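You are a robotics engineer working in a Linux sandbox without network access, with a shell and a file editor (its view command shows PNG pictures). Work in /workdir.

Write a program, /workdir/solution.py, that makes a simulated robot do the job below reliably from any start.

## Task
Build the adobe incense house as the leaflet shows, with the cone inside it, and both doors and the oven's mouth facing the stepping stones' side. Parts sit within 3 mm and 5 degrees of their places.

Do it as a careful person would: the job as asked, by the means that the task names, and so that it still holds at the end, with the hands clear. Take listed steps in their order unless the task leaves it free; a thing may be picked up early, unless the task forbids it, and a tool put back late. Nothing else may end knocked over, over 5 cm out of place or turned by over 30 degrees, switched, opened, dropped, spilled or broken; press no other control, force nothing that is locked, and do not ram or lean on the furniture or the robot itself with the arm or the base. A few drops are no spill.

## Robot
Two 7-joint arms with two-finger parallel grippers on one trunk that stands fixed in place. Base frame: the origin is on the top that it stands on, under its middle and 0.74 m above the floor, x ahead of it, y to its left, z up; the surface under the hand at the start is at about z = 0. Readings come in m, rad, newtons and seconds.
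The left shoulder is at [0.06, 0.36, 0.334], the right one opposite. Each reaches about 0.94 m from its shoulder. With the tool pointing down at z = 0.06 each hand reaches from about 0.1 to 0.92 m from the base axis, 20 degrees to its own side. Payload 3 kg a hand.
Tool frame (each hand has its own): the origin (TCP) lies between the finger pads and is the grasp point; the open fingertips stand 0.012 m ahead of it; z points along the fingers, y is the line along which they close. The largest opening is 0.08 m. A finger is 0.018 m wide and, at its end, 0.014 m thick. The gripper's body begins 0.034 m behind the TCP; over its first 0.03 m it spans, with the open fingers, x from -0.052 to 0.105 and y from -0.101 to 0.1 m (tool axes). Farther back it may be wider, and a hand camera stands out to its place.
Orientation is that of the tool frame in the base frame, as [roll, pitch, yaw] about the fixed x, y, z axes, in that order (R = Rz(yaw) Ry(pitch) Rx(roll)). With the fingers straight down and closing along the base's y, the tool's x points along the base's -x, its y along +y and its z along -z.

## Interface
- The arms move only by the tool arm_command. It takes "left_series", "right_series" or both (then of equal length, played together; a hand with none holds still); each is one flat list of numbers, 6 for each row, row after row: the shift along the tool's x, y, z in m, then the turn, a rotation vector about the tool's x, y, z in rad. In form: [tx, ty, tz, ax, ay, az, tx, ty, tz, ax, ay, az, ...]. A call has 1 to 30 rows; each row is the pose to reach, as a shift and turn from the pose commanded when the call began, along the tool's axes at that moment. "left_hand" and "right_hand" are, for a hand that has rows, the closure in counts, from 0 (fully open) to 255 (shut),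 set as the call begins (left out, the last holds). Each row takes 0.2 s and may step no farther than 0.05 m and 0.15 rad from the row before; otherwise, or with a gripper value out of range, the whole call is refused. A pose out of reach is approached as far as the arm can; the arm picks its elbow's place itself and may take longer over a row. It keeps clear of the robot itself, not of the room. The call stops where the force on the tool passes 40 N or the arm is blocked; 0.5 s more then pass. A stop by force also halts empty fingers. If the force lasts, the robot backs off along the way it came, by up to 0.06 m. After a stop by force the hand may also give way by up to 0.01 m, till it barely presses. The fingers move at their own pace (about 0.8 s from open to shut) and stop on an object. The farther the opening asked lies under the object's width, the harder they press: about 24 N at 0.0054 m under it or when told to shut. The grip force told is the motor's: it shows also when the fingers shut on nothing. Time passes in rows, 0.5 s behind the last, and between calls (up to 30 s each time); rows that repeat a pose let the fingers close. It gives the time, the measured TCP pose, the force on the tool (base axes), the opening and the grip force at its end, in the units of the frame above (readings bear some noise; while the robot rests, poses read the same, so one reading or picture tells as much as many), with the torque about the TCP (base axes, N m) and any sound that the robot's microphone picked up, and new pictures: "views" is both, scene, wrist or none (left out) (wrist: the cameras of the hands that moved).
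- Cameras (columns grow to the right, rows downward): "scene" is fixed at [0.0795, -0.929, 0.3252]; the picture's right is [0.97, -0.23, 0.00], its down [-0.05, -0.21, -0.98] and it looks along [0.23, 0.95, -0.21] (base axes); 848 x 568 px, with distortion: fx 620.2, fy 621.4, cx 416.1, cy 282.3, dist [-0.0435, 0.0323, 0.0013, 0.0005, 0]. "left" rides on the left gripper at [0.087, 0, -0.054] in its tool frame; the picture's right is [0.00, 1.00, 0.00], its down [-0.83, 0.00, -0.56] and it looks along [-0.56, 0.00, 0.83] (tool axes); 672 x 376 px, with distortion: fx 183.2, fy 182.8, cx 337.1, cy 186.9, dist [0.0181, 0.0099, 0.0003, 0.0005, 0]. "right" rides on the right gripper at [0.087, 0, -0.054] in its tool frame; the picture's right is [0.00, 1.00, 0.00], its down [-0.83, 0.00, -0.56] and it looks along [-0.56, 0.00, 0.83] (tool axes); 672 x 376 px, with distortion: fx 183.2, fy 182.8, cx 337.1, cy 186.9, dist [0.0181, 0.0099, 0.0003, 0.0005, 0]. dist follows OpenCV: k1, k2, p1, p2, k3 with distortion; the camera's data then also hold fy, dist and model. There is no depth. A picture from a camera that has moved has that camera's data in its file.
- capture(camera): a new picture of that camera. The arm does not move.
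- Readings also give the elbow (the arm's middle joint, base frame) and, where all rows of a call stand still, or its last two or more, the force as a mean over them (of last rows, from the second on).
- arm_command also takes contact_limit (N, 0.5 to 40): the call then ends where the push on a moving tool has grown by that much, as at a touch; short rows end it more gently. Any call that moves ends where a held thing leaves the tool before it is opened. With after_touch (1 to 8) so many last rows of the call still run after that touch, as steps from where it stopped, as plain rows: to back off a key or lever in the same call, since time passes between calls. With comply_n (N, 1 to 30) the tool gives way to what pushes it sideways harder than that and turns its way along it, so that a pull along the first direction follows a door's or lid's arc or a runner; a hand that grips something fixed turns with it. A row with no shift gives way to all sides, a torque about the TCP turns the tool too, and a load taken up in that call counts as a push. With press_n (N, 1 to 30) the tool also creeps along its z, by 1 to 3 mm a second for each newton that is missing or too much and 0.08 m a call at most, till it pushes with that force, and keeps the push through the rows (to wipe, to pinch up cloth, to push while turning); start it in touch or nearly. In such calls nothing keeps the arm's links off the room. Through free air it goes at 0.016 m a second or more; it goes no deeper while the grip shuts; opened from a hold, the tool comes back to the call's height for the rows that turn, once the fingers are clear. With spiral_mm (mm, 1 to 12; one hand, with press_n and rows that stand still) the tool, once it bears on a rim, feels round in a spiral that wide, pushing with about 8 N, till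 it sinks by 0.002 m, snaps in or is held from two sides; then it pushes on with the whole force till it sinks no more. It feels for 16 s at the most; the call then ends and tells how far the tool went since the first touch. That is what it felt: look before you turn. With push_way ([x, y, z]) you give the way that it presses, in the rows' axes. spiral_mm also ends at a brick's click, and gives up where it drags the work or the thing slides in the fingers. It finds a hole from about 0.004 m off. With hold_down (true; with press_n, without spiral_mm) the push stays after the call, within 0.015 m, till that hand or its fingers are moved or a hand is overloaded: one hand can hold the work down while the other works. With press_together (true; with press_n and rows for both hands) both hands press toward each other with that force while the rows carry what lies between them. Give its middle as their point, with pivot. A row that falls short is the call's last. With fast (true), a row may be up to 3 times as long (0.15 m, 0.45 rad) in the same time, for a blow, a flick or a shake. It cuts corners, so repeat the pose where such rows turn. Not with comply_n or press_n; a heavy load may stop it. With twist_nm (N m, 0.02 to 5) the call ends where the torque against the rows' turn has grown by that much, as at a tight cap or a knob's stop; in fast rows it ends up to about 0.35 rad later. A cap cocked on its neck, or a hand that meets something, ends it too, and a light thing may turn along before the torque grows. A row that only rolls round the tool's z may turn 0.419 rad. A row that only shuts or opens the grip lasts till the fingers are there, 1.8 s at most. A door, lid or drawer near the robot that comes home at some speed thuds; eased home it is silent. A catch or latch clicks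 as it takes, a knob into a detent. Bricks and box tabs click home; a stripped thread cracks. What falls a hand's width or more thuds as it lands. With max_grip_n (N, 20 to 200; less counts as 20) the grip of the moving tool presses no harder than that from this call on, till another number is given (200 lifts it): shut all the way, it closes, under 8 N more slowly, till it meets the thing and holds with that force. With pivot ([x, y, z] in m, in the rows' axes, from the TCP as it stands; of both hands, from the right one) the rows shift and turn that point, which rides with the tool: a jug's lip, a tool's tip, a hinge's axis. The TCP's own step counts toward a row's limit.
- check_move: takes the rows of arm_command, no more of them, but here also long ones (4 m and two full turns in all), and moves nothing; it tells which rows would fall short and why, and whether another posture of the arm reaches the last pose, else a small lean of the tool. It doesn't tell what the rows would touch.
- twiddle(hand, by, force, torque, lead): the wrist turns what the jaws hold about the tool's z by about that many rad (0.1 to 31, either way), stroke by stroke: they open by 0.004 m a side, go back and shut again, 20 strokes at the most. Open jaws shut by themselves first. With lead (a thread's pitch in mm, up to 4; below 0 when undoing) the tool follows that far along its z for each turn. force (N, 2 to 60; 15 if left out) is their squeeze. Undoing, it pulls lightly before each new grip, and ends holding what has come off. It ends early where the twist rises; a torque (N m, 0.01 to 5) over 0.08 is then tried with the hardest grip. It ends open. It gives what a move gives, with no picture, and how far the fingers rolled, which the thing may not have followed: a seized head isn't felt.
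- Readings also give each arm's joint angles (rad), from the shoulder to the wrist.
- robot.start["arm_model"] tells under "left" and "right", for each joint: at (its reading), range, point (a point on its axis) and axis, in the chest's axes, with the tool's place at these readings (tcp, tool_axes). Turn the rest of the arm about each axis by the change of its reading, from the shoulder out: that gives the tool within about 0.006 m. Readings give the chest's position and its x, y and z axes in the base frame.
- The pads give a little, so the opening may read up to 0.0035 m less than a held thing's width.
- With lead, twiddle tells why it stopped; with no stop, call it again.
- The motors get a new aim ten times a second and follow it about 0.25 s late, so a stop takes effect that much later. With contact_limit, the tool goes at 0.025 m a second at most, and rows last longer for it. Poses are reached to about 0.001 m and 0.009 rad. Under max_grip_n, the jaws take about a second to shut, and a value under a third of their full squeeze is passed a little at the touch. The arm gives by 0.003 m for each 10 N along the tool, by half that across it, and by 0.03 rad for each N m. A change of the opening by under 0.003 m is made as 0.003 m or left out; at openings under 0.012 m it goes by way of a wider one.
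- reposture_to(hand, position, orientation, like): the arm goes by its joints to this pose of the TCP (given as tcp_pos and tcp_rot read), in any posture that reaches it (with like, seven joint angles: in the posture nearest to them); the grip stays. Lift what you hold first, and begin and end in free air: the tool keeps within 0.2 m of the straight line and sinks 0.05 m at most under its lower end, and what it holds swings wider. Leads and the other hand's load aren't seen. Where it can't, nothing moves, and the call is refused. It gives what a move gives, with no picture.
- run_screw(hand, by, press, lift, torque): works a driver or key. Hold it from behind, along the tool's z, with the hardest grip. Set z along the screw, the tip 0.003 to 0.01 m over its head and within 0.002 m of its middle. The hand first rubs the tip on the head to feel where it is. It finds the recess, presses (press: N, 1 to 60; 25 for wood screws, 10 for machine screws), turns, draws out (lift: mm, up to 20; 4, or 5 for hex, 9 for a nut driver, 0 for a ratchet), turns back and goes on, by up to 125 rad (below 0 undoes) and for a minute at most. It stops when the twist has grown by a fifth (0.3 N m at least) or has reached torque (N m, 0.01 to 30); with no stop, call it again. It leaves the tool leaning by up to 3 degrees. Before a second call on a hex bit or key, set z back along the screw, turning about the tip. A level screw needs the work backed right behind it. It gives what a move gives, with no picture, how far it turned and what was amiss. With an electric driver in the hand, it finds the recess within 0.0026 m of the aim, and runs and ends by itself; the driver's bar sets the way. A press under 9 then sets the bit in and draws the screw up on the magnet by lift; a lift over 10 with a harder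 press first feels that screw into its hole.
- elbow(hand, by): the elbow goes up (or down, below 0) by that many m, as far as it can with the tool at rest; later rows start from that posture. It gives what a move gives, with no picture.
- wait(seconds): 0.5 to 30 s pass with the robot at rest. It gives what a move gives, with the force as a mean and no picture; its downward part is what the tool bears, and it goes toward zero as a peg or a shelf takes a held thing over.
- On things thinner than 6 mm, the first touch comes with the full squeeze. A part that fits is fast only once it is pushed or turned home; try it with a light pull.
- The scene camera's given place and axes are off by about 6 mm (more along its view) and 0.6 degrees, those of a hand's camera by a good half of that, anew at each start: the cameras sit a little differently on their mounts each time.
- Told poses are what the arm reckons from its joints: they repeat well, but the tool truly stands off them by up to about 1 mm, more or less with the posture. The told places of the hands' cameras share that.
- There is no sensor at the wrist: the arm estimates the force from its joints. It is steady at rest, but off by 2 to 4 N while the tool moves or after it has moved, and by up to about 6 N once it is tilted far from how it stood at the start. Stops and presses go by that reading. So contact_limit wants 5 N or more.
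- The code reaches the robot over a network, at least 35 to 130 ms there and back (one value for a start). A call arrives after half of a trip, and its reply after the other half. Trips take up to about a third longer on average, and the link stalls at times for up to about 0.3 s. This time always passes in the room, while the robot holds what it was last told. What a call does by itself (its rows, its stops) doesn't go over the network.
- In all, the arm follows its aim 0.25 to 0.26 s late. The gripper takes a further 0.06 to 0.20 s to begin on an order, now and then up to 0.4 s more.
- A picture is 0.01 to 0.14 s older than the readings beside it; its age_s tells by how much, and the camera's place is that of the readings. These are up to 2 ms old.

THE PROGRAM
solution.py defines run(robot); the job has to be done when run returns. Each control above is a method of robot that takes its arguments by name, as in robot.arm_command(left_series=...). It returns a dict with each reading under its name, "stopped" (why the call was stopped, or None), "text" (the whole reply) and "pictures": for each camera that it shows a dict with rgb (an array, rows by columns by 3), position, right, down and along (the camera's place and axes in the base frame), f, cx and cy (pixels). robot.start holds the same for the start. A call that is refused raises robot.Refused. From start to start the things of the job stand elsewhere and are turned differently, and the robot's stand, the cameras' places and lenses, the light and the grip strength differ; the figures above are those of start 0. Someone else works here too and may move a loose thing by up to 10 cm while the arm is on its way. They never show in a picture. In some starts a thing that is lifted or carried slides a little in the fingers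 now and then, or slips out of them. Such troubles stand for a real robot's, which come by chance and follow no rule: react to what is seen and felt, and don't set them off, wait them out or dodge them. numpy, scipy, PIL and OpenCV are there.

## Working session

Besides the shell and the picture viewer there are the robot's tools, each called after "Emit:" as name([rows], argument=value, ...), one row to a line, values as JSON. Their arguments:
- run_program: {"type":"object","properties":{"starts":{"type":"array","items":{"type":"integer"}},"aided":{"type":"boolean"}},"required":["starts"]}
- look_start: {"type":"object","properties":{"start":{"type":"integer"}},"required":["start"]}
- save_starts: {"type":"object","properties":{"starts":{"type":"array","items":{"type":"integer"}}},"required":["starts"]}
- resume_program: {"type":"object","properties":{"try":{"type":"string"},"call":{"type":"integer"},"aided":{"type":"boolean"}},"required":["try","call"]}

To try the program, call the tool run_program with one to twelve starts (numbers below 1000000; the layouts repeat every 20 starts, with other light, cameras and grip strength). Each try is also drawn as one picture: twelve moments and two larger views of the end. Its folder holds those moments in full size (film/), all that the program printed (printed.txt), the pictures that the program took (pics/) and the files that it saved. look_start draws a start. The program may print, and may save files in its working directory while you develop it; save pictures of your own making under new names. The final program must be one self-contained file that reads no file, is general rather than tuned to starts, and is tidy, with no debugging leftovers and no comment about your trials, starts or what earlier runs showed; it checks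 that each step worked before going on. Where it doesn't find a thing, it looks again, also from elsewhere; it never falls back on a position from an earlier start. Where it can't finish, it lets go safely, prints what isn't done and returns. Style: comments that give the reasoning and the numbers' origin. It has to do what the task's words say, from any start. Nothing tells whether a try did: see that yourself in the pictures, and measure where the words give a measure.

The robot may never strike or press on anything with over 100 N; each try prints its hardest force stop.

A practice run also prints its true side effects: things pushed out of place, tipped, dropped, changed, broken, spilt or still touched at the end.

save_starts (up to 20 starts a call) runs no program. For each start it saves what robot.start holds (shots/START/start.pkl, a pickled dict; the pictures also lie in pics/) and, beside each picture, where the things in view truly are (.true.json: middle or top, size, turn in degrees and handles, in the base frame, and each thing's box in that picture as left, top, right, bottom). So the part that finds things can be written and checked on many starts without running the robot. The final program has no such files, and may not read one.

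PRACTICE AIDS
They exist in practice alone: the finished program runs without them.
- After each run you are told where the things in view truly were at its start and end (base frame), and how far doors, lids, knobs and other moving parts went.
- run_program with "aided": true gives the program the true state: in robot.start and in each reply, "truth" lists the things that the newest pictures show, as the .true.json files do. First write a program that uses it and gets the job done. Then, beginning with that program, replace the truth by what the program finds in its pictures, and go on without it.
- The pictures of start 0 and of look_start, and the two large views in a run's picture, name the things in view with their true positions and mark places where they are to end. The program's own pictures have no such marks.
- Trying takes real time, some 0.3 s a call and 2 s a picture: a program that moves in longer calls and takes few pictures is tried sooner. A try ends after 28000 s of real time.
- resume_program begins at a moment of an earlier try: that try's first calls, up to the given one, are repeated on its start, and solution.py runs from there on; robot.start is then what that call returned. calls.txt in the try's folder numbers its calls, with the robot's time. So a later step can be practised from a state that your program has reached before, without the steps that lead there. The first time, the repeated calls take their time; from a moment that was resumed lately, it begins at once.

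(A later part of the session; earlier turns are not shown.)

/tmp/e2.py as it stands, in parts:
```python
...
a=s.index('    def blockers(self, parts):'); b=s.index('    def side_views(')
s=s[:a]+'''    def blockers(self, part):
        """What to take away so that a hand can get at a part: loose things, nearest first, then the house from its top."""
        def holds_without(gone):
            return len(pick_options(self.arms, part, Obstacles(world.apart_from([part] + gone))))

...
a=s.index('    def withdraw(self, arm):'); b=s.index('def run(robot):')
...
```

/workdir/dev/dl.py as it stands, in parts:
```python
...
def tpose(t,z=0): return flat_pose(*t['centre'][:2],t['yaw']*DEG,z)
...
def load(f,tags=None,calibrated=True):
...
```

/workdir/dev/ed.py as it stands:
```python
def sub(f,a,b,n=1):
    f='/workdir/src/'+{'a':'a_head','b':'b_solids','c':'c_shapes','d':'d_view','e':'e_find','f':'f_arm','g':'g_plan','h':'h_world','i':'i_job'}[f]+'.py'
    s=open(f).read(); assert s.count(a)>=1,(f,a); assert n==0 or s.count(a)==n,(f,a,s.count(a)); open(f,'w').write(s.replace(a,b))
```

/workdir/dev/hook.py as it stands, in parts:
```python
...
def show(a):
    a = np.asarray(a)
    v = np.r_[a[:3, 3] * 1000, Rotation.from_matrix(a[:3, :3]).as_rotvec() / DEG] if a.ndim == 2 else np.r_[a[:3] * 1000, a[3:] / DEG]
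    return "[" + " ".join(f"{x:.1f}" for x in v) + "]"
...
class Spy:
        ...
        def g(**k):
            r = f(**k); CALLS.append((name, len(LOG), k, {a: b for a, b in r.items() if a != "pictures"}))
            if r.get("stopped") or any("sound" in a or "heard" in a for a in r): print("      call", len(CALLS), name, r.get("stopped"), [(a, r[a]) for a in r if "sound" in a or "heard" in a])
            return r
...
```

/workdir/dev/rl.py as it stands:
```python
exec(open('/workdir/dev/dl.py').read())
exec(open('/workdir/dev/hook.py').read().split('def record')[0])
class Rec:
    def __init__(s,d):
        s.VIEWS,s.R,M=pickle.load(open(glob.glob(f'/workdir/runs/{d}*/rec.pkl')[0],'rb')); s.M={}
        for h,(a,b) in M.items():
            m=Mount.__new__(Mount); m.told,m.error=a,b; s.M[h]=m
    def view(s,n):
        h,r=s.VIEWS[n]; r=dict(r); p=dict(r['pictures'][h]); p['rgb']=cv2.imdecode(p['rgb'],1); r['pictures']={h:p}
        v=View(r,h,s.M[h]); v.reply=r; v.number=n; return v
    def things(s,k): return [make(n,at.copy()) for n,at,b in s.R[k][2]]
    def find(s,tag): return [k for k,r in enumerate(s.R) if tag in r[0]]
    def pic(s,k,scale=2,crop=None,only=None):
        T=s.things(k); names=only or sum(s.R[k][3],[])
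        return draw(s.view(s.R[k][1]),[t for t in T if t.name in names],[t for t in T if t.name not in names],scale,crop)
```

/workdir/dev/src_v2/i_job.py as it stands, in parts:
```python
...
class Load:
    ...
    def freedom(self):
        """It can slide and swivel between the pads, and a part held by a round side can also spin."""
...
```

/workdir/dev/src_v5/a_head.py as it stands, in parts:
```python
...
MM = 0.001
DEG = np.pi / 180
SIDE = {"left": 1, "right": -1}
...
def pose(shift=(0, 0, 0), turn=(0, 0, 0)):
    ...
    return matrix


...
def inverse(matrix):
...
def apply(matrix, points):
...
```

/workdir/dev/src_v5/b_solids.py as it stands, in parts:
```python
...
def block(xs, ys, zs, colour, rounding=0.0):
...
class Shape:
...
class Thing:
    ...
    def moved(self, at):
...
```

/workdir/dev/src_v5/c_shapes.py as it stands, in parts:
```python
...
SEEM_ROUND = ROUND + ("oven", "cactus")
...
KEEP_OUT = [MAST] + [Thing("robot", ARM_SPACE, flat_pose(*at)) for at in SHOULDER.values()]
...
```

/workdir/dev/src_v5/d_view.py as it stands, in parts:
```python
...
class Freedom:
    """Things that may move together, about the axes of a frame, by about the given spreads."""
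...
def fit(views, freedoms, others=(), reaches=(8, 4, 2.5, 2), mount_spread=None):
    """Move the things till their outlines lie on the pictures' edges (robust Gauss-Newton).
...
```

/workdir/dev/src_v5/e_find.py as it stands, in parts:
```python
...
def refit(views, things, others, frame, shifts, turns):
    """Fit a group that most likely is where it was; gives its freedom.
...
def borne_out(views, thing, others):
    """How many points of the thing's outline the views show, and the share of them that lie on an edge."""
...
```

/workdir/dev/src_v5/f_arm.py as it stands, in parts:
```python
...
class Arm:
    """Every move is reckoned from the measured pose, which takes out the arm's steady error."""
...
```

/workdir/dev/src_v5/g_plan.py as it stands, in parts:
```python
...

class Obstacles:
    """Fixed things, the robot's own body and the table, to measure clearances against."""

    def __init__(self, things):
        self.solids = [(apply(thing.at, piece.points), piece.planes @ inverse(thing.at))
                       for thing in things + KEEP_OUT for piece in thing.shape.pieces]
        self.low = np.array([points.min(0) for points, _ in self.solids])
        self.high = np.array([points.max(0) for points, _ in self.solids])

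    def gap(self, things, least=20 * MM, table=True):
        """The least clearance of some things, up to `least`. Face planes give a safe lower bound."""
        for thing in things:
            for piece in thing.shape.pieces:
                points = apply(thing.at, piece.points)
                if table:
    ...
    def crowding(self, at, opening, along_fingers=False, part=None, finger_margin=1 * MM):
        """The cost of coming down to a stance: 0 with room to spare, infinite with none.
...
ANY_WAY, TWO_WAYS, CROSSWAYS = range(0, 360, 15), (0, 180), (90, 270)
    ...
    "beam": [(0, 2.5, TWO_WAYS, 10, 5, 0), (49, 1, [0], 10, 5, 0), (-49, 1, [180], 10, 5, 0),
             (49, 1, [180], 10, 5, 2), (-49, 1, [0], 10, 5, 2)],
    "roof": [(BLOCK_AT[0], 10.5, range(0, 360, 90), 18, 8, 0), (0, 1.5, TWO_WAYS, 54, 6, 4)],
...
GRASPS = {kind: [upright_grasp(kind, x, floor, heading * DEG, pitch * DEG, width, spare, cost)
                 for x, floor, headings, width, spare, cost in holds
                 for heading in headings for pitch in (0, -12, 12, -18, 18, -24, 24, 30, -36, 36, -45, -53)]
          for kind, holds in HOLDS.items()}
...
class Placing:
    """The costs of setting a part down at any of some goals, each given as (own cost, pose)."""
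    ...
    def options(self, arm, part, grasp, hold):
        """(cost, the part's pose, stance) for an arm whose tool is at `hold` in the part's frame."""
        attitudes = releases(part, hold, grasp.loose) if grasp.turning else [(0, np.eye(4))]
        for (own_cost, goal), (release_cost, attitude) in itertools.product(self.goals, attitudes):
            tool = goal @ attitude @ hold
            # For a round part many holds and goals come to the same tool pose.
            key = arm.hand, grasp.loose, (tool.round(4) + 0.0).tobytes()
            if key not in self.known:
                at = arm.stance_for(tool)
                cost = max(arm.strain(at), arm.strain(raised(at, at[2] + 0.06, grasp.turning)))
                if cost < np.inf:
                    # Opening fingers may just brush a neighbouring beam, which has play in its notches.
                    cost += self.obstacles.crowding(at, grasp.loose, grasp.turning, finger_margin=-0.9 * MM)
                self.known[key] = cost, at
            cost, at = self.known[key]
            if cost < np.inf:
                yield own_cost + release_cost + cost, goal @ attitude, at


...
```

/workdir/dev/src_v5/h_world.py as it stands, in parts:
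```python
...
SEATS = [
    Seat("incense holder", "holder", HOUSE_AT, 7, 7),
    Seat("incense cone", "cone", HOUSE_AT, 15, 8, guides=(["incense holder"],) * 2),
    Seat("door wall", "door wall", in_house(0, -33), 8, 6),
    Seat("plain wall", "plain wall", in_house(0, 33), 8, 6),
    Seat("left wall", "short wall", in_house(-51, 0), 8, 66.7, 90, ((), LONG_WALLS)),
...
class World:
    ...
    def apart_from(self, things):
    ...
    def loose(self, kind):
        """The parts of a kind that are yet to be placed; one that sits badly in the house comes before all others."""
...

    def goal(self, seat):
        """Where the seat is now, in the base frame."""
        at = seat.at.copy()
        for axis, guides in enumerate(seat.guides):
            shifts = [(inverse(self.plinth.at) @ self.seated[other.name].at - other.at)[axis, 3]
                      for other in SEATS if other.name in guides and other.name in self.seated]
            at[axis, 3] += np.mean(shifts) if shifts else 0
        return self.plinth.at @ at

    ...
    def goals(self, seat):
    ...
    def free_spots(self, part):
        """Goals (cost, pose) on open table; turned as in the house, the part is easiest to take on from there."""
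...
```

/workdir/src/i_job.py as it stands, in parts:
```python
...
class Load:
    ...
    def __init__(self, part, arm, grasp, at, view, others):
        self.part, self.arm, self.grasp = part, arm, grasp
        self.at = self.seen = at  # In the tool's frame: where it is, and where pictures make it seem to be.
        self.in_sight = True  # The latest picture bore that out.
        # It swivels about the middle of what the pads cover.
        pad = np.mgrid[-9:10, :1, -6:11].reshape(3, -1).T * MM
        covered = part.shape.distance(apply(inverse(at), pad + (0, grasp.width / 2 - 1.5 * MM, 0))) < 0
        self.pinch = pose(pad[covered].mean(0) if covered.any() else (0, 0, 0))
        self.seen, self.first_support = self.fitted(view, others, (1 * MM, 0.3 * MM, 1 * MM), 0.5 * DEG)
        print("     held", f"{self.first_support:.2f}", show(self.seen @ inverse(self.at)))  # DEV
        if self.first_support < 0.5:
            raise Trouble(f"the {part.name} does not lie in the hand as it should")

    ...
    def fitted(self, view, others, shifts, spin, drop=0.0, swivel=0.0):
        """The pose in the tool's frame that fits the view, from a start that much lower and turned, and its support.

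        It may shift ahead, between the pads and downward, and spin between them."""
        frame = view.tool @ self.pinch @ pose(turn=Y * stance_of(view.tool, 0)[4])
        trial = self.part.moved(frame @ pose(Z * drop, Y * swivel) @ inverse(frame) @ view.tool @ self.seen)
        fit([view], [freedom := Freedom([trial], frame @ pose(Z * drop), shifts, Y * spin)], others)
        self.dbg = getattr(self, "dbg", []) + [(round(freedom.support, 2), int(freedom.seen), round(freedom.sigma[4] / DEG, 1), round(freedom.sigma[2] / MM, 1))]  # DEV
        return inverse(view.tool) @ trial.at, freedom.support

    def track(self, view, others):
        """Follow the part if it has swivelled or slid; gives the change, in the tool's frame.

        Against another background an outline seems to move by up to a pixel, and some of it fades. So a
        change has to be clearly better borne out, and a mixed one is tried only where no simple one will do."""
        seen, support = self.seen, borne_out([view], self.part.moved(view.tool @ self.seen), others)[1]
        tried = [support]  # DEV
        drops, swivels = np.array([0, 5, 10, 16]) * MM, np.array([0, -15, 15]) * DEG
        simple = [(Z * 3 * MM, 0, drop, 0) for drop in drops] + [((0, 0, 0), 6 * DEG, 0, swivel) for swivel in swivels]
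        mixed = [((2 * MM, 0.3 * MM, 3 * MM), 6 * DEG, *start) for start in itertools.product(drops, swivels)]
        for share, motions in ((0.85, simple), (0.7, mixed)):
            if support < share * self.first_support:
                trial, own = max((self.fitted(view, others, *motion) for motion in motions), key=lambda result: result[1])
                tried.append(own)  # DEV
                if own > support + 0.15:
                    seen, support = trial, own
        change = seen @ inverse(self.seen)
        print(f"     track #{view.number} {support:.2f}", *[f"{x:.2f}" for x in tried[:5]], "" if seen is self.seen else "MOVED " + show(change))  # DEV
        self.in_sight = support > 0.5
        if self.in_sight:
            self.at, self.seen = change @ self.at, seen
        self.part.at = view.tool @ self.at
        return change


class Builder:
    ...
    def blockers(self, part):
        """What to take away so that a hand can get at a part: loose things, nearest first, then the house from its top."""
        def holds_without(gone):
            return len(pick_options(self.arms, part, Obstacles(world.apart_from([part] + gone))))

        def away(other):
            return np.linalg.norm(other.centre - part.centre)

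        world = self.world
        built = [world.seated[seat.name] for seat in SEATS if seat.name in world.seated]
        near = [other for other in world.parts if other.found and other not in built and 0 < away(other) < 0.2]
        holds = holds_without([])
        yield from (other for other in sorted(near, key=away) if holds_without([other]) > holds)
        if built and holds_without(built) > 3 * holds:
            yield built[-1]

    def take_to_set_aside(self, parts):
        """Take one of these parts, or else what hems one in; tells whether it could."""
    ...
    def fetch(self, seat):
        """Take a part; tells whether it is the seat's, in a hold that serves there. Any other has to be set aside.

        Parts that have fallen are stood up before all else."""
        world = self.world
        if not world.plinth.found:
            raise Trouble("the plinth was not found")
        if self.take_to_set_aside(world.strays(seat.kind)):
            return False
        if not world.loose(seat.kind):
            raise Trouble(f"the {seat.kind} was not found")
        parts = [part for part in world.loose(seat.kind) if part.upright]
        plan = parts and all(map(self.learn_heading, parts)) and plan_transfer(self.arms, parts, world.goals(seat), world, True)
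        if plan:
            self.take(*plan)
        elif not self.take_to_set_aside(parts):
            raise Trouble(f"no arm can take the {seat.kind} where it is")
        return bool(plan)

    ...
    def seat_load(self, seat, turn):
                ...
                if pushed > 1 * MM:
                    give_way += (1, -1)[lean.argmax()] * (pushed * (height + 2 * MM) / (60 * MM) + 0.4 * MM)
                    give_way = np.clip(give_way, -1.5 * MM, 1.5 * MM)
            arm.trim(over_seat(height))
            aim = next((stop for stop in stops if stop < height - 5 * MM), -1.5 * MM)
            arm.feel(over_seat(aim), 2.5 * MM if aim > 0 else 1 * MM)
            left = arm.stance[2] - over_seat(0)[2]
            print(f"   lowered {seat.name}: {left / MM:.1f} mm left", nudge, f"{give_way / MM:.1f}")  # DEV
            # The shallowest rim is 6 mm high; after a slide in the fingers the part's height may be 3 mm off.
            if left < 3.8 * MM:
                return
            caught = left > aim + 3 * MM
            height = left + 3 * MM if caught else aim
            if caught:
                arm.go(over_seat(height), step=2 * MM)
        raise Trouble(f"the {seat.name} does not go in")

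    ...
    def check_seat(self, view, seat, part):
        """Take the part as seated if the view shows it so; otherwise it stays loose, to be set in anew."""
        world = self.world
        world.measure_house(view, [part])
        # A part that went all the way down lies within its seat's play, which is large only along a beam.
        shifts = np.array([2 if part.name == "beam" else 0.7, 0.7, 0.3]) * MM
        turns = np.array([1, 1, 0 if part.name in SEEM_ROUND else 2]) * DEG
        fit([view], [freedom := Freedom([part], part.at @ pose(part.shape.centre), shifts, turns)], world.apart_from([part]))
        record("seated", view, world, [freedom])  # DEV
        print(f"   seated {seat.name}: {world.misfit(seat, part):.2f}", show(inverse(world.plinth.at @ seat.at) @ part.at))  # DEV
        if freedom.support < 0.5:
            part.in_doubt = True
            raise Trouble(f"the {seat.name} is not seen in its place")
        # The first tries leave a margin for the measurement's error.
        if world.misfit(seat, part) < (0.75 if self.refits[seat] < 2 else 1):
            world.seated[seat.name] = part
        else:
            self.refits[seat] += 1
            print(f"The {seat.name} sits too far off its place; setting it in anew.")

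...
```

```bash
cd /workdir; export OMP_NUM_THREADS=1; python3 - <<'E'
exec(open('/workdir/dev/ed.py').read())
sub('i','''        self.dbg = getattr(self, "dbg", []) + [(round(freedom.support, 2), int(freedom.seen), round(freedom.sigma[4] / DEG, 1), round(freedom.sigma[2] / MM, 1))]  # DEV
        return inverse(view.tool) @ trial.at, freedom.support
''','''        # A scrap of outline fits anywhere.
        return inverse(view.tool) @ trial.at, freedom.support * min(freedom.seen / 25, 1)
''')
sub('i','''        seen, support = self.seen, borne_out([view], self.part.moved(view.tool @ self.seen), others)[1]
''','''        seen, (points, support) = self.seen, borne_out([view], self.part.moved(view.tool @ self.seen), others)
''')
sub('i','if own > support + 0.15:','if own > support + 0.25:')
sub('i','self.in_sight = support > 0.5\n','self.in_sight = support > 0.5 or points < 20\n')
sub('i','# The latest picture bore that out.','# The latest picture did not refute that.')
sub('i','''            # The shallowest rim is 6 mm high; after a slide in the fingers the part's height may be 3 mm off.
            if left < 3.8 * MM:
''','''            # On its seat's rim a part stands 6 mm high at least; after a slide in the fingers its height may be 3 mm off.
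            if left < (3.8 * MM if between_walls else min(0.63 * seat.depth, 6 * MM)):
''')
sub('g','''class Obstacles:
    """Fixed things, the robot's own body and the table, to measure clearances against."""

    def __init__(self, things):
        self.solids = [(apply(thing.at, piece.points), piece.planes @ inverse(thing.at))
                       for thing in things + KEEP_OUT for piece in thing.shape.pieces]
''','''# A finger may brush a beam, which has bevelled edges and play in its notches.
BEAM_CORE = Shape([block((-52, 52), (-3, 3), (0, 10), "timber")])


class Obstacles:
    """Fixed things, the robot's own body and the table, to measure clearances against."""

    def __init__(self, things):
        self.solids = [(apply(thing.at, piece.points), piece.planes @ inverse(thing.at)) for thing in things + KEEP_OUT
                       for piece in (BEAM_CORE if thing.name == "beam" else thing.shape).pieces]
''')
sub('g','''                    # Opening fingers may just brush a neighbouring beam, which has play in its notches.
                    cost += self.obstacles.crowding(at, grasp.loose, grasp.turning, finger_margin=-0.9 * MM)
''','''                    cost += self.obstacles.crowding(at, grasp.loose, grasp.turning, finger_margin=0.5 * MM)
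''')
sub('g','''             (49, 1, [180], 10, 5, 2), (-49, 1, [0], 10, 5, 2)],''','''             (49, 1, [180], 10, 5, 2), (-49, 1, [0], 10, 5, 2), (0, 2.5, TWO_WAYS, 10, 1.7, 6)],''')
sub('i','''        world = self.world
        built = [world.seated[seat.name] for seat in SEATS if seat.name in world.seated]
''','''        world, built = self.world, self.world.built_from(SEATS[0])
''')
sub('h','''    def goal(self, seat):
''','''    def built_from(self, seat):
        """The parts that sit in this seat and in later ones, in the leaflet's order."""
        return [self.seated[other.name] for other in SEATS[SEATS.index(seat):] if other.name in self.seated]

    def goal(self, seat):
''')
sub('i','''        parts = [part for part in world.loose(seat.kind) if part.upright]
''','''        if self.take_to_set_aside(world.built_from(seat)[-1:]):
            return False
        parts = [part for part in world.loose(seat.kind) if part.upright]
''')
sub('i','''        Parts that have fallen are stood up before all else."""''','''        Parts that have fallen are stood up before all else. Where a part has left its seat, those of later steps come off."""''')
E
cat > dev/t56.py <<'E'
# replay check_seat fits against truth
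exec(open('/workdir/dev/rl.py').read())
import builtins,re
def print(*a): pass
NAME={'holder':'incense holder','cone':'incense cone','beam':'roof beam','roof':'flat roof','room':'upper room','chimney':'chimney pot','oven':'dome oven','cactus':'clay cactus'}
kinds=os.environ.get('K','beam').split(',')
for f in sorted(sum((glob.glob(f'/workdir/runs/{g}') for g in sys.argv[1:]),[])):
    run=f.split('/')[-1]; r=Rec(run); C=pickle.load(open(f+'/calls.pkl','rb')); caps=[c[3] for c in C if c[0]=='capture']
    for k,x in enumerate(r.R):
        if x[0]!='seated' or x[3][0][0] not in kinds: continue
        kind=x[3][0][0]; v=r.view(x[1]); T=r.things(k-1); T1=r.things(k)
        i=max((i for i,t in enumerate(T) if t.name==kind),key=lambda i:np.abs(T[i].at-T1[i].at).sum())
        part=T[i]; O=[t for t in T if t is not part]; P=[t for t in T if t.name=='plinth'][0]
        tr=caps[x[1]].get('truth',[]); tr=tr if isinstance(tr,list) else tr['things']
        m=[t for t in tr if t['name']==NAME.get(kind,kind)]; tp=[t for t in tr if 'plinth' in t['name']]
        if not m or not tp: continue
        t=min(m,key=lambda t:np.linalg.norm(np.array(t['centre'])-part.centre))
        tc=apply(inverse(tpose(tp[0])),t['centre'])
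        def err(p): return (apply(inverse(P.at),p.centre)-tc)[:2]*1000
        shifts = np.array([2 if part.name == "beam" else 0.7, 0.7, 0.3]) * MM
        turns = np.array([1, 1, 0 if part.name in SEEM_ROUND else 2]) * DEG
        out=[]
        for reaches in ((8,4,2.5,2),(2.5,2,2)):
            q=part.moved(part.at); fit([v],[fr:=Freedom([q],q.at@pose(q.shape.centre),shifts,turns)],O,reaches); out.append((err(q),round(fr.support,2),int(fr.seen),round(fr.sigma[0]*1000,1)))
        builtins.print(run[:3]+run[9:],kind,x[1],'true',(tc*1000)[:2],'prior',err(part),*[f'| {e} {s} {n} {sg}' for e,s,n,sg in out],flush=True)
E
timeout 550 python3 dev/t56.py '022*' '023*'
```

```text
02280 beam 74 true [-63.5  12.8] prior [ 0.2  0.6] | [ 0.2  0.7] 0.83 89 0.2 | [ 0.2  0.7] 0.82 89 0.2
02280 beam 80 true [-10.4  12.6] prior [-0.1  0.8] | [ 0.0  0.4] 0.93 88 0.2 | [ 0.1  0.3] 0.94 87 0.2
02280 beam 86 true [-37.5  13.7] prior [ 0.7  0.1] | [ 0.6  0.2] 0.91 91 0.2 | [ 0.6  0.3] 0.91 91 0.2
02289 beam 72 true [-61.9  14.0] prior [-0.1  0.0] | [-0.3  0.1] 0.94 87 0.2 | [-0.3  0.1] 0.94 87 0.2
02289 beam 79 true [-9.7 14.2] prior [ 0.3 -0.2] | [-0.1 -0.3] 0.92 87 0.2 | [-0.1 -0.3] 0.94 87 0.2
02289 beam 86 true [-36.6  13.3] prior [ 0.3  0.6] | [-0.1  0.1] 0.93 86 0.2 | [-0.0  0.1] 0.89 87 0.2
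02293 beam 71 true [-61.3  13.9] prior [ 0.1  0.3] | [-0.0  0.5] 0.98 89 0.2 | [-0.0  0.5] 0.98 89 0.2
02293 beam 79 true [-8.2 13.9] prior [-0.1  0.3] | [-0.6  0.4] 0.91 90 0.2 | [-0.6  0.4] 0.91 90 0.2
02293 beam 87 true [-36.3  14.4] prior [ 0.9 -0.6] | [ 0.9 -0.6] 0.86 56 0.4 | [ 0.9 -0.6] 0.86 56 0.4
023102 beam 69 true [-61.5  13.9] prior [-0.3  0.4] | [-0.4 -0.1] 0.77 92 0.2 | [-0.4 -0.1] 0.77 92 0.2
023102 beam 75 true [-10.5  14.6] prior [-0.2 -0.2] | [ 0.1 -0.7] 0.94 93 0.2 | [ 0.1 -0.6] 0.92 93 0.2
023102 beam 81 true [-36.5  13.7] prior [ 0.2  0.0] | [ 0.2  0.2] 0.85 72 0.4 | [ 0.1  0.2] 0.84 73 0.4
02372 beam 70 true [-61.4  13.7] prior [-0.8  0.5] | [-0.6  0.4] 0.78 92 0.9 | [-0.6  0.4] 0.79 92 0.9
02372 beam 77 true [-9.2 13.2] prior [-1.0  1.0] | [-1.1  0.8] 0.97 59 0.4 | [-1.1  0.7] 0.97 59 0.4
02372 beam 84 true [-35.4  14.0] prior [-0.5 -0.0] | [-0.8 -1.0] 0.93 59 0.4 | [-0.8  0.6] 0.97 59 0.6
02374 beam 71 true [-63.6  14.1] prior [ 0.7  0.4] | [ 0.7  0.7] 0.89 93 0.2 | [ 0.7  0.7] 0.89 92 0.2
02374 beam 79 true [-11.1  12.9] prior [ 1.3  1.2] | [ 0.9  0.3] 0.89 94 0.2 | [ 0.9  0.3] 0.86 94 0.2
02374 beam 85 true [-36.4  12.9] prior [-0.2  1.6] | [ 0.2  1.3] 0.94 97 0.2 | [ 0.2  1.3] 0.94 98 0.2
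02375 beam 68 true [-60.6  13.7] prior [-0.2  0.3] | [-0.5  0.3] 0.9 98 0.2 | [-0.5  0.3] 0.9 97 0.2
02375 beam 74 true [-8.0 12.5] prior [-0.8  1.3] | [-0.7  1.0] 0.95 92 0.2 | [-0.7  1.0] 0.95 92 0.2
02375 beam 80 true [-34.7  12.5] prior [-0.2  0.9] | [-0.6  0.3] 0.95 87 0.3 | [-0.6  0.2] 0.95 87 0.3
02377 beam 70 true [-62.8  13.1] prior [ 0.2  0.5] | [ 0.4  0.8] 0.77 87 0.5 | [ 0.4  0.6] 0.77 88 0.5
02377 beam 77 true [-10.8  12.2] prior [ 0.3  1.7] | [ 0.4  1.7] 0.9 86 0.8 | [ 0.4  1.7] 0.91 86 0.8
02377 beam 87 true [-35.8  12.6] prior [ 0.1  1.0] | [ 0.1  0.8] 0.94 86 0.9 | [ 0.1  0.8] 0.94 86 0.9
02378 beam 92 true [-62.1  13.4] prior [-0.1  0.8] | [-0.3 -0.0] 0.94 94 0.9 | [-0.2 -0.0] 0.94 94 0.9
02378 beam 99 true [-10.2  13.7] prior [-0.2  0.6] | [ 0.0  0.7] 0.95 93 0.5 | [ 0.1  0.2] 0.94 89 0.9
02378 beam 108 true [-36.3  10.4] prior [ 0.3  2.1] | [ 0.3  0.4] 0.86 57 0.4 | [ 0.3  0.4] 0.88 57 0.4
02391 beam 69 true [-62.9  17.4] prior [ 1.0 -3.1] | [ 0.3 -0.8] 0.92 100 0.3 | [ 0.3 -3.4] 0.89 95 1.4
02391 beam 76 true [-62.1  14.4] prior [-0.7 -0.2] | [-0.4 -0.1] 0.96 92 0.2 | [-0.4 -0.1] 0.95 92 0.2
02391 beam 82 true [-10.1  13.7] prior [ 0.1  1.1] | [ 0.1  0.3] 0.95 59 0.4 | [ 0.1  0.3] 0.93 60 0.4
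02391 beam 117 true [-37.1  14.6] prior [ 0.2  0.1] | [ 0.3  0.1] 0.91 97 0.2 | [ 0.3  0.1] 0.91 97 0.2
02396 beam 71 true [-61.3  13.9] prior [-0.5 -0.3] | [-0.3 -0.4] 1.0 90 0.2 | [-0.3 -0.4] 0.99 90 0.2
02396 beam 79 true [-9.2 13.8] prior [ 0.3 -0.0] | [ 0.2 -0.4] 0.94 87 0.2 | [ 0.2 -0.4] 0.93 88 0.2
02396 beam 86 true [-35.3  14.4] prior [-0.1 -1.2] | [-0.1 -4.4] 0.87 53 0.5 | [-0.1 -0.9] 0.91 56 0.4
```

```bash
cd /workdir; awk '/== left beam/{c++} c>=1' runs/023_start91/log.txt | head -60 | cut -c1-220; echo ......; awk '/== middle beam/{c++} c>=1' runs/023_start78/log.txt | head -60 | cut -c1-220
```

```text
== left beam 556.9
  plan beam left cost 3.7 [274.6 -230.0 28.5 17.7 0.0 0.0] [258.0 -102.5 67.2 -86.3 0.1 -0.0] 8 4 0.18
     measure beam #64 | beam 91 1.00 [0.5 -1.2 -0.2 -0.0 0.0 0.3]
       newest 91 1.00
     measure beam #64 | beam 91 1.00 [0.0 -0.0 -0.2 -0.0 0.0 -0.0]
       newest 91 1.00
     feel [-1.1 -0.4 0.3 0.0 -0.4 0.2] False [-0.9, 0.3, -1.1] 0.0198
     measure beam #65 | beam 242 1.00 [-0.0 -0.0 -0.3 -0.0 0.0 -0.1]
       newest 152 1.00
     trim [0.3 -0.3 -0.7 0.1 0.0 -0.1]
   grip beam 0.0094 21.7 [-1.1, 0.1, -0.7]
     held 0.85 [-0.2 0.5 -0.1 0.0 -0.2 0.0]
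     track #67 0.86 0.86 
     house #67 | plinth 515 0.89 [0.5 0.1 -0.2 -0.1 -0.2 -0.0]
     guides  | door wall 182 0.88 [0.0 0.0 -0.0 -0.0 0.0 0.0] | plain wall 93 0.90 [-0.1 -0.0 -0.0 0.0 -0.0 0.0]
     feel [-0.6 0.1 0.1 0.1 -0.1 -0.0] False [-0.6, 0.5, 0.2] 0.0093
     track #68 0.91 0.73 0.78 0.78 0.61 0.82 MOVED [4.3 -0.5 1.3 0.0 -1.5 0.0]
     house #68 | plinth 578 0.91 [-0.2 0.3 -0.3 0.1 -0.2 -0.0]
     guides  | door wall 197 0.88 [0.0 0.0 -0.0 -0.0 0.0 0.0] | plain wall 117 0.94 [-0.0 0.0 -0.0 0.0 -0.0 0.1]
     trim [-0.1 -0.6 -0.5 0.3 -0.3 -0.0]
     feel [-0.1 -0.1 0.6 -0.1 0.0 -0.2] False [-1.2, -0.4, -0.8] 0.0093
   lowered left beam: -0.9 mm left (0, 0) 0.0
     house #69 | plinth 558 0.87 [0.0 -0.4 -0.5 0.1 -0.2 -0.2]
     seated #69 | beam 100 0.92 [2.3 0.7 0.0 -0.1 -0.4 -0.1]
   seated left beam: 0.92 [2.7 0.7 0.3 0.2 -0.4 0.0]
The left beam sits too far off its place; setting it in anew.
     posture left [0.482, -0.257, -1.162, 2.1, -0.258, 1.155, -1.787]
== left beam 628.1
  plan beam left cost 2.4 [258.5 -105.3 67.0 -86.5 0.4 -0.1] [257.7 -102.7 66.3 -86.5 0.1 -0.2] 7 3 0.18
     measure beam #70 | beam 94 0.88 [0.1 -0.7 0.2 -0.0 -0.0 0.0]
       newest 94 0.82
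     measure beam #71 | beam 176 0.87 [0.0 -0.6 1.1 0.0 0.0 0.0]
       newest 78 0.82
     feel [0.4 -0.4 0.5 0.2 0.1 0.1] False [-0.5, 0.6, -0.3] 0.0203
     measure beam #72 | beam 265 0.95 [-0.0 0.2 0.5 0.0 0.0 -0.0]
       newest 119 0.93
     trim [-0.1 0.1 0.1 0.2 0.1 0.1]
   grip beam 0.0093 21.2 [-1.1, -0.3, -1.2]
     held 0.98 [-0.5 -0.2 -0.9 0.0 0.1 -0.0]
     track #74 0.98 0.98 
     house #74 | plinth 513 0.88 [-0.4 0.2 -0.4 -0.0 -0.1 0.1]
     guides  | door wall 181 0.87 [-0.6 0.0 -0.0 -0.0 -0.0 -0.0] | plain wall 90 0.96 [-0.0 0.1 -0.0 -0.0 0.0 0.1]
     feel [0.4 0.0 -0.1 0.1 -0.1 -0.1] False [-1.0, 0.7, -0.8] 0.0093
     track #75 0.96 0.96 
     house #75 | plinth 564 0.89 [-0.0 -0.0 -0.3 0.1 -0.1 -0.0]
     guides  | door wall 194 0.87 [-0.0 0.0 -0.0 -0.0 -0.0 0.0] | plain wall 109 0.94 [-0.0 0.1 0.0 0.0 -0.0 0.1]
     trim [0.4 0.0 -0.3 0.1 -0.2 -0.1]
     feel [-0.0 -0.1 1.0 -0.3 0.1 -0.0] False [-1.1, 1.1, 1.5] 0.0093
   lowered left beam: -0.5 mm left (0, 0) 0.0
     house #76 | plinth 555 0.90 [0.5 -0.2 -0.4 0.0 -0.2 -0.1]
     seated #76 | beam 92 0.96 [0.1 -0.4 0.0 0.0 -0.2 -0.0]
   seated left beam: 0.20 [0.2 0.5 0.3 0.3 -0.2 -0.2]
     posture left [0.496, -0.258, -1.176, 2.098, -0.258, 1.159, -1.785]
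== right beam 691.4
  plan beam left cost 4.3 [239.5 -281.1 30.0 -162.3 -0.0 -0.0] [203.1 -57.0 68.1 -86.6 0.0 -0.2] 8 4 0.18
     measure beam #77 | beam 72 0.93 [-1.4 -1.6 -0.1 0.0 -0.0 0.2]
       newest 72 0.93
   check: left 4/8 [238.1 -282.7 110.1 -82.2 0.0 0.0] the arm would meet the robot's body short by 0.0 m and 0.157 rad
   check: left 4/8 [238.1 -282.7 110.1 -242.2 0.0 0.0] the arm would meet the robot's body short by 0.001 m and 0.314 rad
   check: left 3/8 [238.4 -282.2 110.1 -222.2 -11.3 0.0] the arm would meet the robot's body short by 0.0 m and 0.105 rad
......
== middle beam 881.5
  plan beam left cost 5.7 [325.3 -334.4 28.4 -145.7 -0.0 0.0] [202.3 -87.6 69.0 -195.3 0.1 -0.0] 9 4 0.18
     measure beam #100 | beam 76 0.95 [-0.1 1.0 -0.1 0.0 -0.0 0.2]
       newest 76 0.93
     measure beam #101 | beam 161 0.97 [0.2 0.1 0.1 0.0 -0.0 -0.0]
       newest 85 0.99
     feel [0.1 0.3 -0.5 0.1 -0.2 -0.0] False [0.5, 0.9, -0.4] 0.02
     measure beam #102 | beam 248 0.95 [-0.3 -0.3 -0.0 0.0 -0.0 0.0]
       newest 87 0.90
     trim [0.4 -0.5 -0.3 0.0 0.2 -0.1]
   grip beam 0.0088 31.9 [1.8, 1.3, 0.1]
     held 0.80 [0.2 -0.0 0.1 0.0 -0.0 0.0]
     track #104 0.93 0.76 0.87 0.57 0.70 0.89 MOVED [-3.1 -0.2 6.3 -0.0 15.2 -0.0]
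     house #104 | plinth 623 0.89 [0.1 0.4 0.0 0.2 -0.0 -0.0]
     guides  | door wall 176 0.85 [-0.0 -0.1 -0.0 -0.0 0.0 -0.1] | plain wall 34 1.00 [0.2 0.0 -0.0 -0.0 0.0 -0.1]
     track #105 0.85 0.85 
     house #105 | plinth 687 0.89 [0.1 -0.0 -0.1 0.0 -0.1 -0.1]
     guides  | door wall 235 0.91 [-0.0 -0.2 -0.0 -0.0 0.0 -0.1] | plain wall 47 0.98 [0.0 -0.0 0.0 0.0 -0.0 -0.1]
     feel [0.4 -0.5 -0.1 -0.0 -0.5 0.0] False [1.6, 0.8, 0.1] 0.0088
     track #106 0.71 0.51 0.71 0.74 0.63 0.81 MOVED [0.2 0.0 0.0 -0.0 -1.2 0.0]
     house #106 | plinth 698 0.89 [-0.2 -0.1 -0.0 -0.0 -0.1 0.0]
     guides  | door wall 259 0.95 [-0.0 -0.2 -0.0 -0.0 0.0 0.0] | plain wall 27 0.81 [0.2 0.0 -0.0 -0.0 -0.0 -0.1]
     trim [-0.4 0.2 -0.2 0.1 -0.3 -0.3]
      call 546 arm_command stopped in row 23 (left hand): the force on the tool changed by as much as was asked; the commanded pose now lies on the row's line, as far along as the tool got []
     feel [-0.1 -0.2 5.4 -0.1 0.1 0.0] True [1.1, -0.7, -0.5] 0.0088
   lowered middle beam: 3.9 mm left (0, 0) 0.0
     track #107 0.77 0.56 0.77 0.59 0.73 0.72 MOVED [0.5 -0.0 0.0 -0.0 -3.8 0.0]
     low #107
     trim [-0.3 0.3 -0.2 -0.1 -0.2 0.2]
     feel [0.3 -0.4 2.3 -0.1 -0.5 0.2] False [0.6, 1.1, 4.5] 0.0088
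   lowered middle beam: 0.8 mm left (-0.8, 0) 0.0
     house #108 | plinth 677 0.83 [-0.2 0.0 0.1 -0.1 -0.2 -0.1]
     seated #108 | beam 57 0.86 [-1.6 -0.0 -0.0 -0.0 0.2 -0.7]
   seated middle beam: 1.05 [-3.2 0.0 -0.1 0.2 0.1 -0.7]
The middle beam sits too far off its place; setting it in anew.
     posture left [0.485, -0.257, -1.166, 2.1, -0.258, 1.155, -1.784]
== middle beam 981.0
Looking again: no arm can take the beam where it is.
== middle beam 981.0
     posture left [0.49, -0.257, -1.171, 2.096, -0.257, 1.161, -1.785]
     posture right [0.483, -0.258, -1.164, 2.1, -0.258, 1.155, -1.787]
     shown door wall 281 0.79
     shown plain wall 226 0.81
     shown short wall 89 0.79
     shown short wall 115 0.75
     shown beam 155 0.86
     shown beam 164 0.84
     shown beam 164 0.84
     shown holder 6 1.00
     shown cone 0 0.00
== middle beam 1038.6
Looking again: no arm can take the beam where it is.
== middle beam 1038.6
     posture left [0.504, -0.26, -1.182, 2.094, -0.267, 1.164, -1.782]
     posture right [0.51, -0.26, -1.19, 2.093, -0.258, 1.162, -1.785]
     shown door wall 282 0.78
     shown plain wall 227 0.78
     shown short wall 88 0.85
     shown short wall 115 0.81
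     shown beam 154 0.84
```

```bash
cd /workdir; export OMP_NUM_THREADS=1; python3 - <<'E'
exec(open('/workdir/dev/ed.py').read())
sub('i','''        fit([view], [freedom := Freedom([part], part.at @ pose(part.shape.centre), shifts, turns)], world.apart_from([part]))
''','''        freedom = refit([view], [part], world.apart_from([part]), part.at @ pose(part.shape.centre), shifts, turns)
''')
E
awk '/== dome oven/{c++} c>=1' runs/023_start102/log.txt | grep -v -E 'shown|posture|newest|trim|feel|measure' | head -120 | cut -c1-190; cat dev/plan_dry.py dev/t17.py
```

```text
== dome oven 962.6
  heading oven 78 [72.5 -243.0 0.4 0.0 -0.0 71.1]
   check: left 17/21 [90.8 -189.4 180.0 -108.9 30.0 -0.0] the arm would meet the robot's body short by 0.011 m and 0.0 rad
   check: left 17/21 [89.6 -193.0 180.0 -108.9 30.0 -0.0] the arm would meet the robot's body short by 0.023 m and 0.0 rad
   check: right 15/17 [74.9 -235.9 25.0 251.1 30.0 -0.0] the arm would meet the robot's body short by 0.092 m and 0.0 rad
   check: right 15/17 [74.9 -235.9 31.5 251.1 30.0 -0.0] the arm would meet the robot's body short by 0.091 m and 0.0 rad
   check: left 10/20 [192.5 76.1 231.5 -97.7 25.8 -0.0] joint 2, 4 at its end (1 is at the shoulder) short by 0.054 m and 0.052 rad
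   check: right 15/16 [75.1 -235.4 43.6 251.1 36.0 -0.0] joint 4, 7 at its end (1 is at the shoulder) short by 0.007 m and 0.0 rad
  plan cactus left cost 4.7 [57.2 -130.3 54.4 -241.1 0.0 0.0] [440.0 320.0 54.0 -92.1 0.0 0.0] 8 6 0.25
   grip cactus 0.0112 40.1 [1.4, -0.4, -1.6]
     held 1.00 [-0.5 -0.1 0.0 0.0 -0.2 0.0]
     track #107 1.00 1.00 
     track #108 0.98 0.98 
      call 644 arm_command stopped in row 16 (left hand): the force on the tool changed by as much as was asked; the commanded pose now lies on the row's line, as far along as the tool got [
== dome oven 1055.5
  heading oven 82 [72.5 -243.0 0.4 0.0 0.0 71.2]
   check: left 9/20 [241.8 136.6 244.2 -75.5 19.2 -0.1] joint 2, 4 at its end (1 is at the shoulder) short by 0.033 m and 0.017 rad
   check: left 17/21 [90.7 -189.4 180.0 -108.8 30.0 -0.0] the arm would meet the robot's body short by 0.021 m and 0.0 rad
   check: right 15/17 [74.9 -235.9 25.0 251.2 30.0 -0.0] the arm would meet the robot's body short by 0.092 m and 0.0 rad
   check: left 9/20 [239.6 134.3 244.2 -75.5 19.2 -0.1] joint 2, 4 at its end (1 is at the shoulder) short by 0.034 m and 0.017 rad
   check: left 17/21 [89.5 -193.0 180.0 -108.8 30.0 -0.0] the arm would meet the robot's body short by 0.023 m and 0.0 rad
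  plan oven right cost 20.0 [75.3 -234.8 31.1 71.2 -53.0 0.0] [275.4 252.6 30.6 237.9 -53.0 0.0] 6 5 0.18
   grip oven 0.039 39.7 [0.1, -1.0, 2.5]
     held 0.96 [-0.6 -0.0 -0.9 0.0 -0.0 -0.0]
     track #113 0.88 0.88 
Looking again: something is on the spot meant for the oven.
== dome oven 1108.3
     track #114 0.94 0.18 0.54 0.54 0.54 0.94 MOVED [-4.7 0.0 3.1 -0.0 8.7 -0.0]
     track #115 0.86 0.86 
== dome oven 1202.5
  heading oven 0 [279.5 258.9 0.4 0.0 -0.0 -119.8]
  look plan right cost 8.4 [276.6 259.3 30.9 -9.8 0.0 0.0]
  heading oven 144 [279.6 259.4 1.0 0.0 0.0 -121.4]
   check: left 9/12 [280.8 259.3 110.0 -121.2 -0.0 -0.0] joint 4 at its end (1 is at the shoulder) short by 0.029 m and 0.0 rad
  plan oven right cost 4.1 [280.8 259.3 21.8 118.8 0.0 -0.0] [200.0 200.0 21.5 147.9 0.0 0.0] 8 3 0.18
   grip oven 0.0406 39.9 [-0.4, -1.3, 2.3]
     held 0.66 [-0.4 0.1 -0.1 0.0 -0.0 0.0]
     track #135 0.90 0.90 
     track #136 0.84 0.84 0.85 0.94 0.78 0.89 
      call 786 arm_command stopped in row 16 (right hand): the force on the tool changed by as much as was asked; the commanded pose now lies on the row's line, as far along as the tool got 
== dome oven 1321.1
  heading oven 0 [198.5 201.3 -0.1 0.0 0.0 -90.3]
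  look plan right cost 6.5 [195.6 201.2 30.9 -0.3 0.0 0.0]
  heading oven 127 [199.9 200.3 0.6 0.0 0.0 -93.3]
  plan oven right cost 4.6 [201.4 200.3 21.5 116.6 -0.0 -0.0] [280.0 300.0 21.5 117.9 0.0 0.0] 8 3 0.18
   grip oven 0.0406 40.2 [1.1, -2.2, 2.2]
     held 0.71 [-0.3 -0.0 -0.1 0.0 -0.0 0.0]
     track #144 0.92 0.73 0.92 MOVED [0.3 0.0 0.0 0.0 -4.4 -0.0]
     track #145 0.97 0.97 
      call 842 arm_command stopped in row 16 (right hand): the force on the tool changed by as much as was asked; the commanded pose now lies on the row's line, as far along as the tool got 
== dome oven 1421.4
  heading oven 0 [280.2 300.7 -0.1 0.0 0.0 -120.7]
  look plan right cost 10.4 [277.4 300.1 30.9 9.3 0.0 0.0]
  heading oven 105 [280.2 299.6 0.6 0.0 0.0 -118.4]
  plan oven right cost 5.5 [280.9 299.5 21.5 135.8 0.0 -0.0] [200.0 220.0 21.5 102.9 0.0 0.0] 8 3 0.18
   grip oven 0.0406 39.1 [0.9, -2.3, 0.7]
     held 0.70 [-0.1 0.0 0.1 0.0 -0.0 0.0]
     track #153 0.94 0.78 0.82 0.73 0.78 0.77 MOVED [0.5 0.0 -0.1 -0.0 -6.5 0.0]
     track #154 0.94 0.94 
      call 896 arm_command stopped in row 14 (right hand): the force on the tool changed by as much as was asked; the commanded pose now lies on the row's line, as far along as the tool got 
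== dome oven 1530.0
  heading oven 0 [202.5 217.6 -0.1 -0.0 0.0 -90.3]
  look plan right cost 8.6 [199.7 217.4 30.9 -0.3 0.0 0.0]
  heading oven 155 [203.3 217.5 0.7 -0.0 0.0 -93.0]
  plan oven right cost 4.1 [204.7 217.4 21.6 161.9 -0.0 -0.0] [320.0 220.0 21.5 162.9 0.0 0.0] 8 3 0.18
   check: right 4/8 [202.3 217.6 111.2 241.7 0.0 0.0] the arm would meet the robot's body short by 0.0 m and 0.227 rad
   check: right 3/8 [203.0 217.6 111.2 221.7 -11.2 0.0] the arm would meet the robot's body short by 0.001 m and 0.279 rad
   grip oven 0.0406 39.9 [0.3, -1.5, 1.3]
     held 0.62 [-0.2 0.1 0.2 -0.0 -0.0 0.0]
     track #162 0.95 0.78 0.79 0.72 0.71 0.83 MOVED [0.5 -0.0 -0.0 -0.0 -6.4 0.0]
     track #163 0.95 0.95 
      call 953 arm_command stopped in row 14 (right hand): the force on the tool changed by as much as was asked; the commanded pose now lies on the row's line, as far along as the tool got 
== dome oven 1630.0
  heading oven 0 [318.9 220.3 -0.1 -0.0 0.0 -91.7]
  look plan right cost 6.6 [316.0 220.2 30.9 -1.7 0.0 0.0]
     neighbour plinth 943 0.44
  heading oven 164 [319.9 220.1 0.8 -0.0 0.0 -92.1]
  plan oven left cost 11.5 [320.6 220.1 28.3 -92.1 -0.0 -0.0] [176.9 -194.9 34.7 -92.1 0.0 -0.0] 5 5 0.18
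   check: left 4/4 [320.4 220.1 110.0 -92.1 -0.0 -0.0] joint 4 at its end (1 is at the shoulder) short by 0.042 m and 0.0 rad
Looking again: the oven is out of the left arm's reach.
== dome oven 1678.5
== dome oven 1741.1
  plan oven left cost 14.2 [320.3 220.9 28.8 -91.1 -0.0 -0.0] [177.0 -194.7 34.7 -92.1 0.0 -0.0] 5 5 0.18
   check: left 4/4 [320.4 220.2 110.0 -91.1 -0.0 -0.0] joint 4 at its end (1 is at the shoulder) short by 0.042 m and 0.0 rad
Looking again: the oven is out of the left arm's reach.
== dome oven 1769.8
== dome oven 1832.2
  plan oven right cost 4.4 [320.3 220.9 22.3 164.9 0.0 -0.0] [200.0 220.0 21.5 163.0 0.0 0.0] 8 3 0.18
   grip oven 0.0406 39.7 [-0.6, -3.4, 2.7]
     held 0.69 [0.2 -0.0 0.5 0.0 -0.0 0.0]
     track #199 0.94 0.94 
     track #200 0.94 0.94 
      call 1123 arm_command stopped in row 14 (right hand): the force on the tool changed by as much as was asked; the commanded pose now lies on the row's line, as far along as the tool got
== dome oven 1918.0
  heading oven 0 [199.0 220.0 -0.1 0.0 0.0 -91.4]
  look plan right cost 9.7 [196.2 219.9 30.9 -1.4 0.0 0.0]
  heading oven 122 [200.8 219.7 0.7 0.0 0.0 -94.6]
  plan oven right cost 4.0 [202.3 219.5 21.5 145.1 -0.0 -0.0] [300.0 240.0 21.5 148.0 0.0 0.0] 8 3 0.18
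   check: right 4/8 [199.5 220.5 110.3 224.9 0.0 0.0] the arm would meet the robot's body short by 0.001 m and 0.349 rad
   check: right 3/8 [200.3 220.3 110.3 204.9 -11.2 -0.1] the arm would meet the robot's body short by 0.0 m and 0.14 rad
   check: right 4/8 [199.5 220.5 110.3 64.9 -15.0 0.0] the arm would meet the other arm short by 0.0 m and 0.192 rad
   check: right 3/6 [199.5 220.5 110.3 199.9 -15.0 0.0] the arm would meet the robot's body short by 0.0 m and 0.105 rad
   grip oven 0.0406 39.8 [0.4, -1.7, 1.9]
     held 0.87 [-0.4 0.1 -0.1 -0.0 0.0 -0.0]
     track #207 0.94 0.94 
     track #208 0.94 0.94 
      call 1179 arm_command stopped in row 17 (right hand): the force on the tool changed by as much as was asked; the commanded pose now lies on the row's line, as far along as the tool got
== dome oven 2015.9
  heading oven 0 [300.8 239.8 -0.1 -0.0 -0.0 -94.1]
  look plan right cost 6.8 [298.0 239.8 30.9 -4.1 0.0 0.0]
  heading oven 130 [301.9 239.3 0.8 -0.0 0.0 -91.7]
  plan oven right cost 4.7 [302.8 239.3 21.7 148.6 0.0 0.0] [200.0 220.0 21.5 118.0 0.0 0.0] 8 3 0.18
   grip oven 0.0406 39.7 [0.2, -2.6, 1.0]
     held 0.66 [-0.4 0.1 -0.2 0.0 -0.0 0.0]
     track #216 0.89 0.89 
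     track #217 0.84 0.84 0.92 0.89 0.73 0.86 
      call 1233 arm_command stopped in row 16 (right hand): the force on the tool changed by as much as was asked; the commanded pose now lies on the row's line, as far along as the tool got
== dome oven 2121.4
  heading oven 0 [199.8 201.9 -0.1 0.0 0.0 -122.1]
  look plan right cost 8.6 [197.0 202.3 30.9 -12.1 0.0 0.0]

def dry(robot, T, arms, only=None):
    w = World(); S = scene(T)
    for it in w.items:
        m = [t for t in S if t.name == it.name]
        if m: it.at = m[0].at; it.found = True; S.remove(m[0])
    w.is_bare = lambda views, part, at: at[1] > -0.27
    if only: return w
    def stage(parts, seat):
        goals = w.free_spots(parts[0]); p = plan_transfer(arms, parts, goals, w)
        if p:
            o = min(Placing(goals, Obstacles(w.apart_from([p[0]]))).options(p[1], p[0], p[2], p[2].tool), key=lambda o: o[0]); p[0].at = o[1]
        return p
    for seat in SEATS:
        parts = w.loose(seat.kind); t0 = time.time()
        if not parts: print("  missing", seat.kind); w.seated[seat.name] = make(seat.kind, w.goal(seat)); continue
        p = plan_transfer(arms, parts, w.goals(seat), w, True)
        if not p:
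            print("  NO DIRECT PLAN", seat.name, round(time.time() - t0))
            p = stage(parts, seat)
            if not p: print("  NO PLAN AT ALL", seat.name, len(pick_options(arms, parts[0], Obstacles(w.apart_from(parts[:1])))))
            else:
                p = plan_transfer(arms, parts, w.goals(seat), w, True)
                if not p: print("  NO SECOND PLAN", seat.name)
        part = p[0] if p else parts[0]
        part.at = w.goal(seat); part.base = w.plinth; w.seated[seat.name] = part
exec(open('/workdir/dev/dl.py').read())
exec(open('/workdir/dev/hook.py').read().split('def record')[0])
exec(open('/workdir/dev/plan_dry.py').read())
class R:
    class Refused(Exception): pass
    def check_move(s,**k): return {}
LAY=pickle.load(open('dev/layouts.pkl','rb'))
for st in map(int,sys.argv[1:]):
    r=R(); r.start=pickle.load(open(f'shots/{st}/start.pkl','rb')); arms=[Arm(r,h) for h in SIDE]
    for a in arms:
        t=tool_at(a.home); a.reply=dict(a.reply); a.reply[a.hand+'_tcp_pos']=t[:3,3]; a.reply[a.hand+'_tcp_rot']=Rotation.from_matrix(t[:3,:3]).as_euler('xyz')
    print('==',st); t0=time.time(); dry(r,LAY[st],arms); print(round(time.time()-t0),'s',flush=True)
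```

```bash
cd /workdir; export OMP_NUM_THREADS=1; cat > dev/t57.py <<'E'
exec(open('/workdir/dev/rl.py').read())
import builtins
def print(*a): pass
class Rb:
    class Refused(Exception): pass
    def check_move(s,**k): return {}
rb=Rb(); rb.start=pickle.load(open(f'shots/2/start.pkl','rb')); arms=[Arm(rb,h) for h in SIDE]
r=Rec('023_start102'); k=[k for k,x in enumerate(r.R) if x[1]>=135][0]
w=World(); S=r.things(k)
for it in w.items:
    m=[t for t in S if t.name==it.name]
    if m: it.at=m[0].at; it.found=True; S.remove(m[0]); builtins.print(it.name,show(it.at))
for seat in SEATS[:-2]: w.seated[seat.name]=min((p for p in w.parts if p.name==seat.kind),key=lambda p:np.linalg.norm(p.at[:3,3]-(w.plinth.at@seat.at)[:3,3]))
w.views=[r.view(n) for n in range(0,18)]
oven=[p for p in w.parts if p.name=='oven'][0]
G=w.free_spots(oven); builtins.print(sorted({tuple((g[1][:2,3]*1000).round()) for g in G}))
seat=SEATS[-2]; P=Placing(w.goals(seat),Obstacles(w.apart_from([oven])))
t0=time.time()
O=sorted(((c+g.cost,a.hand,show(at)) for a in arms for g in GRASPS['oven'] if g.exact for c,_,at in P.options(a,oven,g,g.tool)))
builtins.print(len(O),time.time()-t0); [builtins.print(o) for o in O[:20]]
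builtins.print([o for o in O if o[1]=='right'][:5])
import matplotlib
E
sed -i '$d' dev/t57.py; python3 dev/t57.py
```

```text
leaflet [430.2 -236.2 -0.1 0.0 0.0 2.7]
leaflet [438.0 -681.6 0.1 -0.0 0.0 0.0]
plinth [209.2 -130.0 -0.3 -0.0 0.0 -92.1]
rack [320.1 73.4 0.7 -0.0 -0.0 -90.5]
door wall [191.3 -93.3 7.7 0.1 0.1 -92.1]
plain wall [257.5 -95.6 8.0 0.3 0.2 -92.3]
short wall [223.1 -145.5 7.4 -0.2 -0.3 178.4]
short wall [226.8 -43.2 7.5 -0.1 -0.3 178.2]
board [227.8 -334.0 0.9 -0.0 -0.0 147.5]
beam [225.3 -68.7 53.7 -0.1 0.2 178.0]
beam [223.6 -120.2 53.7 -0.0 0.0 -1.8]
beam [224.5 -94.2 54.0 -0.2 -0.0 178.0]
barrel [335.0 -520.4 0.1 -0.0 0.0 3.0]
roof [224.1 -94.9 64.0 -0.3 -0.1 -91.9]
room [225.4 -77.7 70.2 -0.1 -0.1 -91.7]
cactus [400.2 260.6 0.3 0.0 0.0 -90.0]
oven [198.6 201.3 -0.0 0.0 0.0 -92.1]
holder [224.0 -94.9 6.8 -0.1 -0.1 -62.3]
chimney [227.0 -121.5 70.5 0.1 0.1 72.9]
cone [224.4 -95.1 14.9 -0.1 0.1 -2.0]
[(np.float64(260.0), np.float64(400.0)), (np.float64(280.0), np.float64(300.0)), (np.float64(320.0), np.float64(220.0)), (np.float64(320.0), np.float64(360.0)), (np.float64(320.0), np.float64(440.0)), (np.float64(340.0), np.float64(-80.0)), (np.float64(400.0), np.float64(380.0))]
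1 1.3440766334533691
(np.float64(5.016272228500677), 'left', '[176.9 -194.9 34.7 -92.1 0.0 -0.0]')
[]
```

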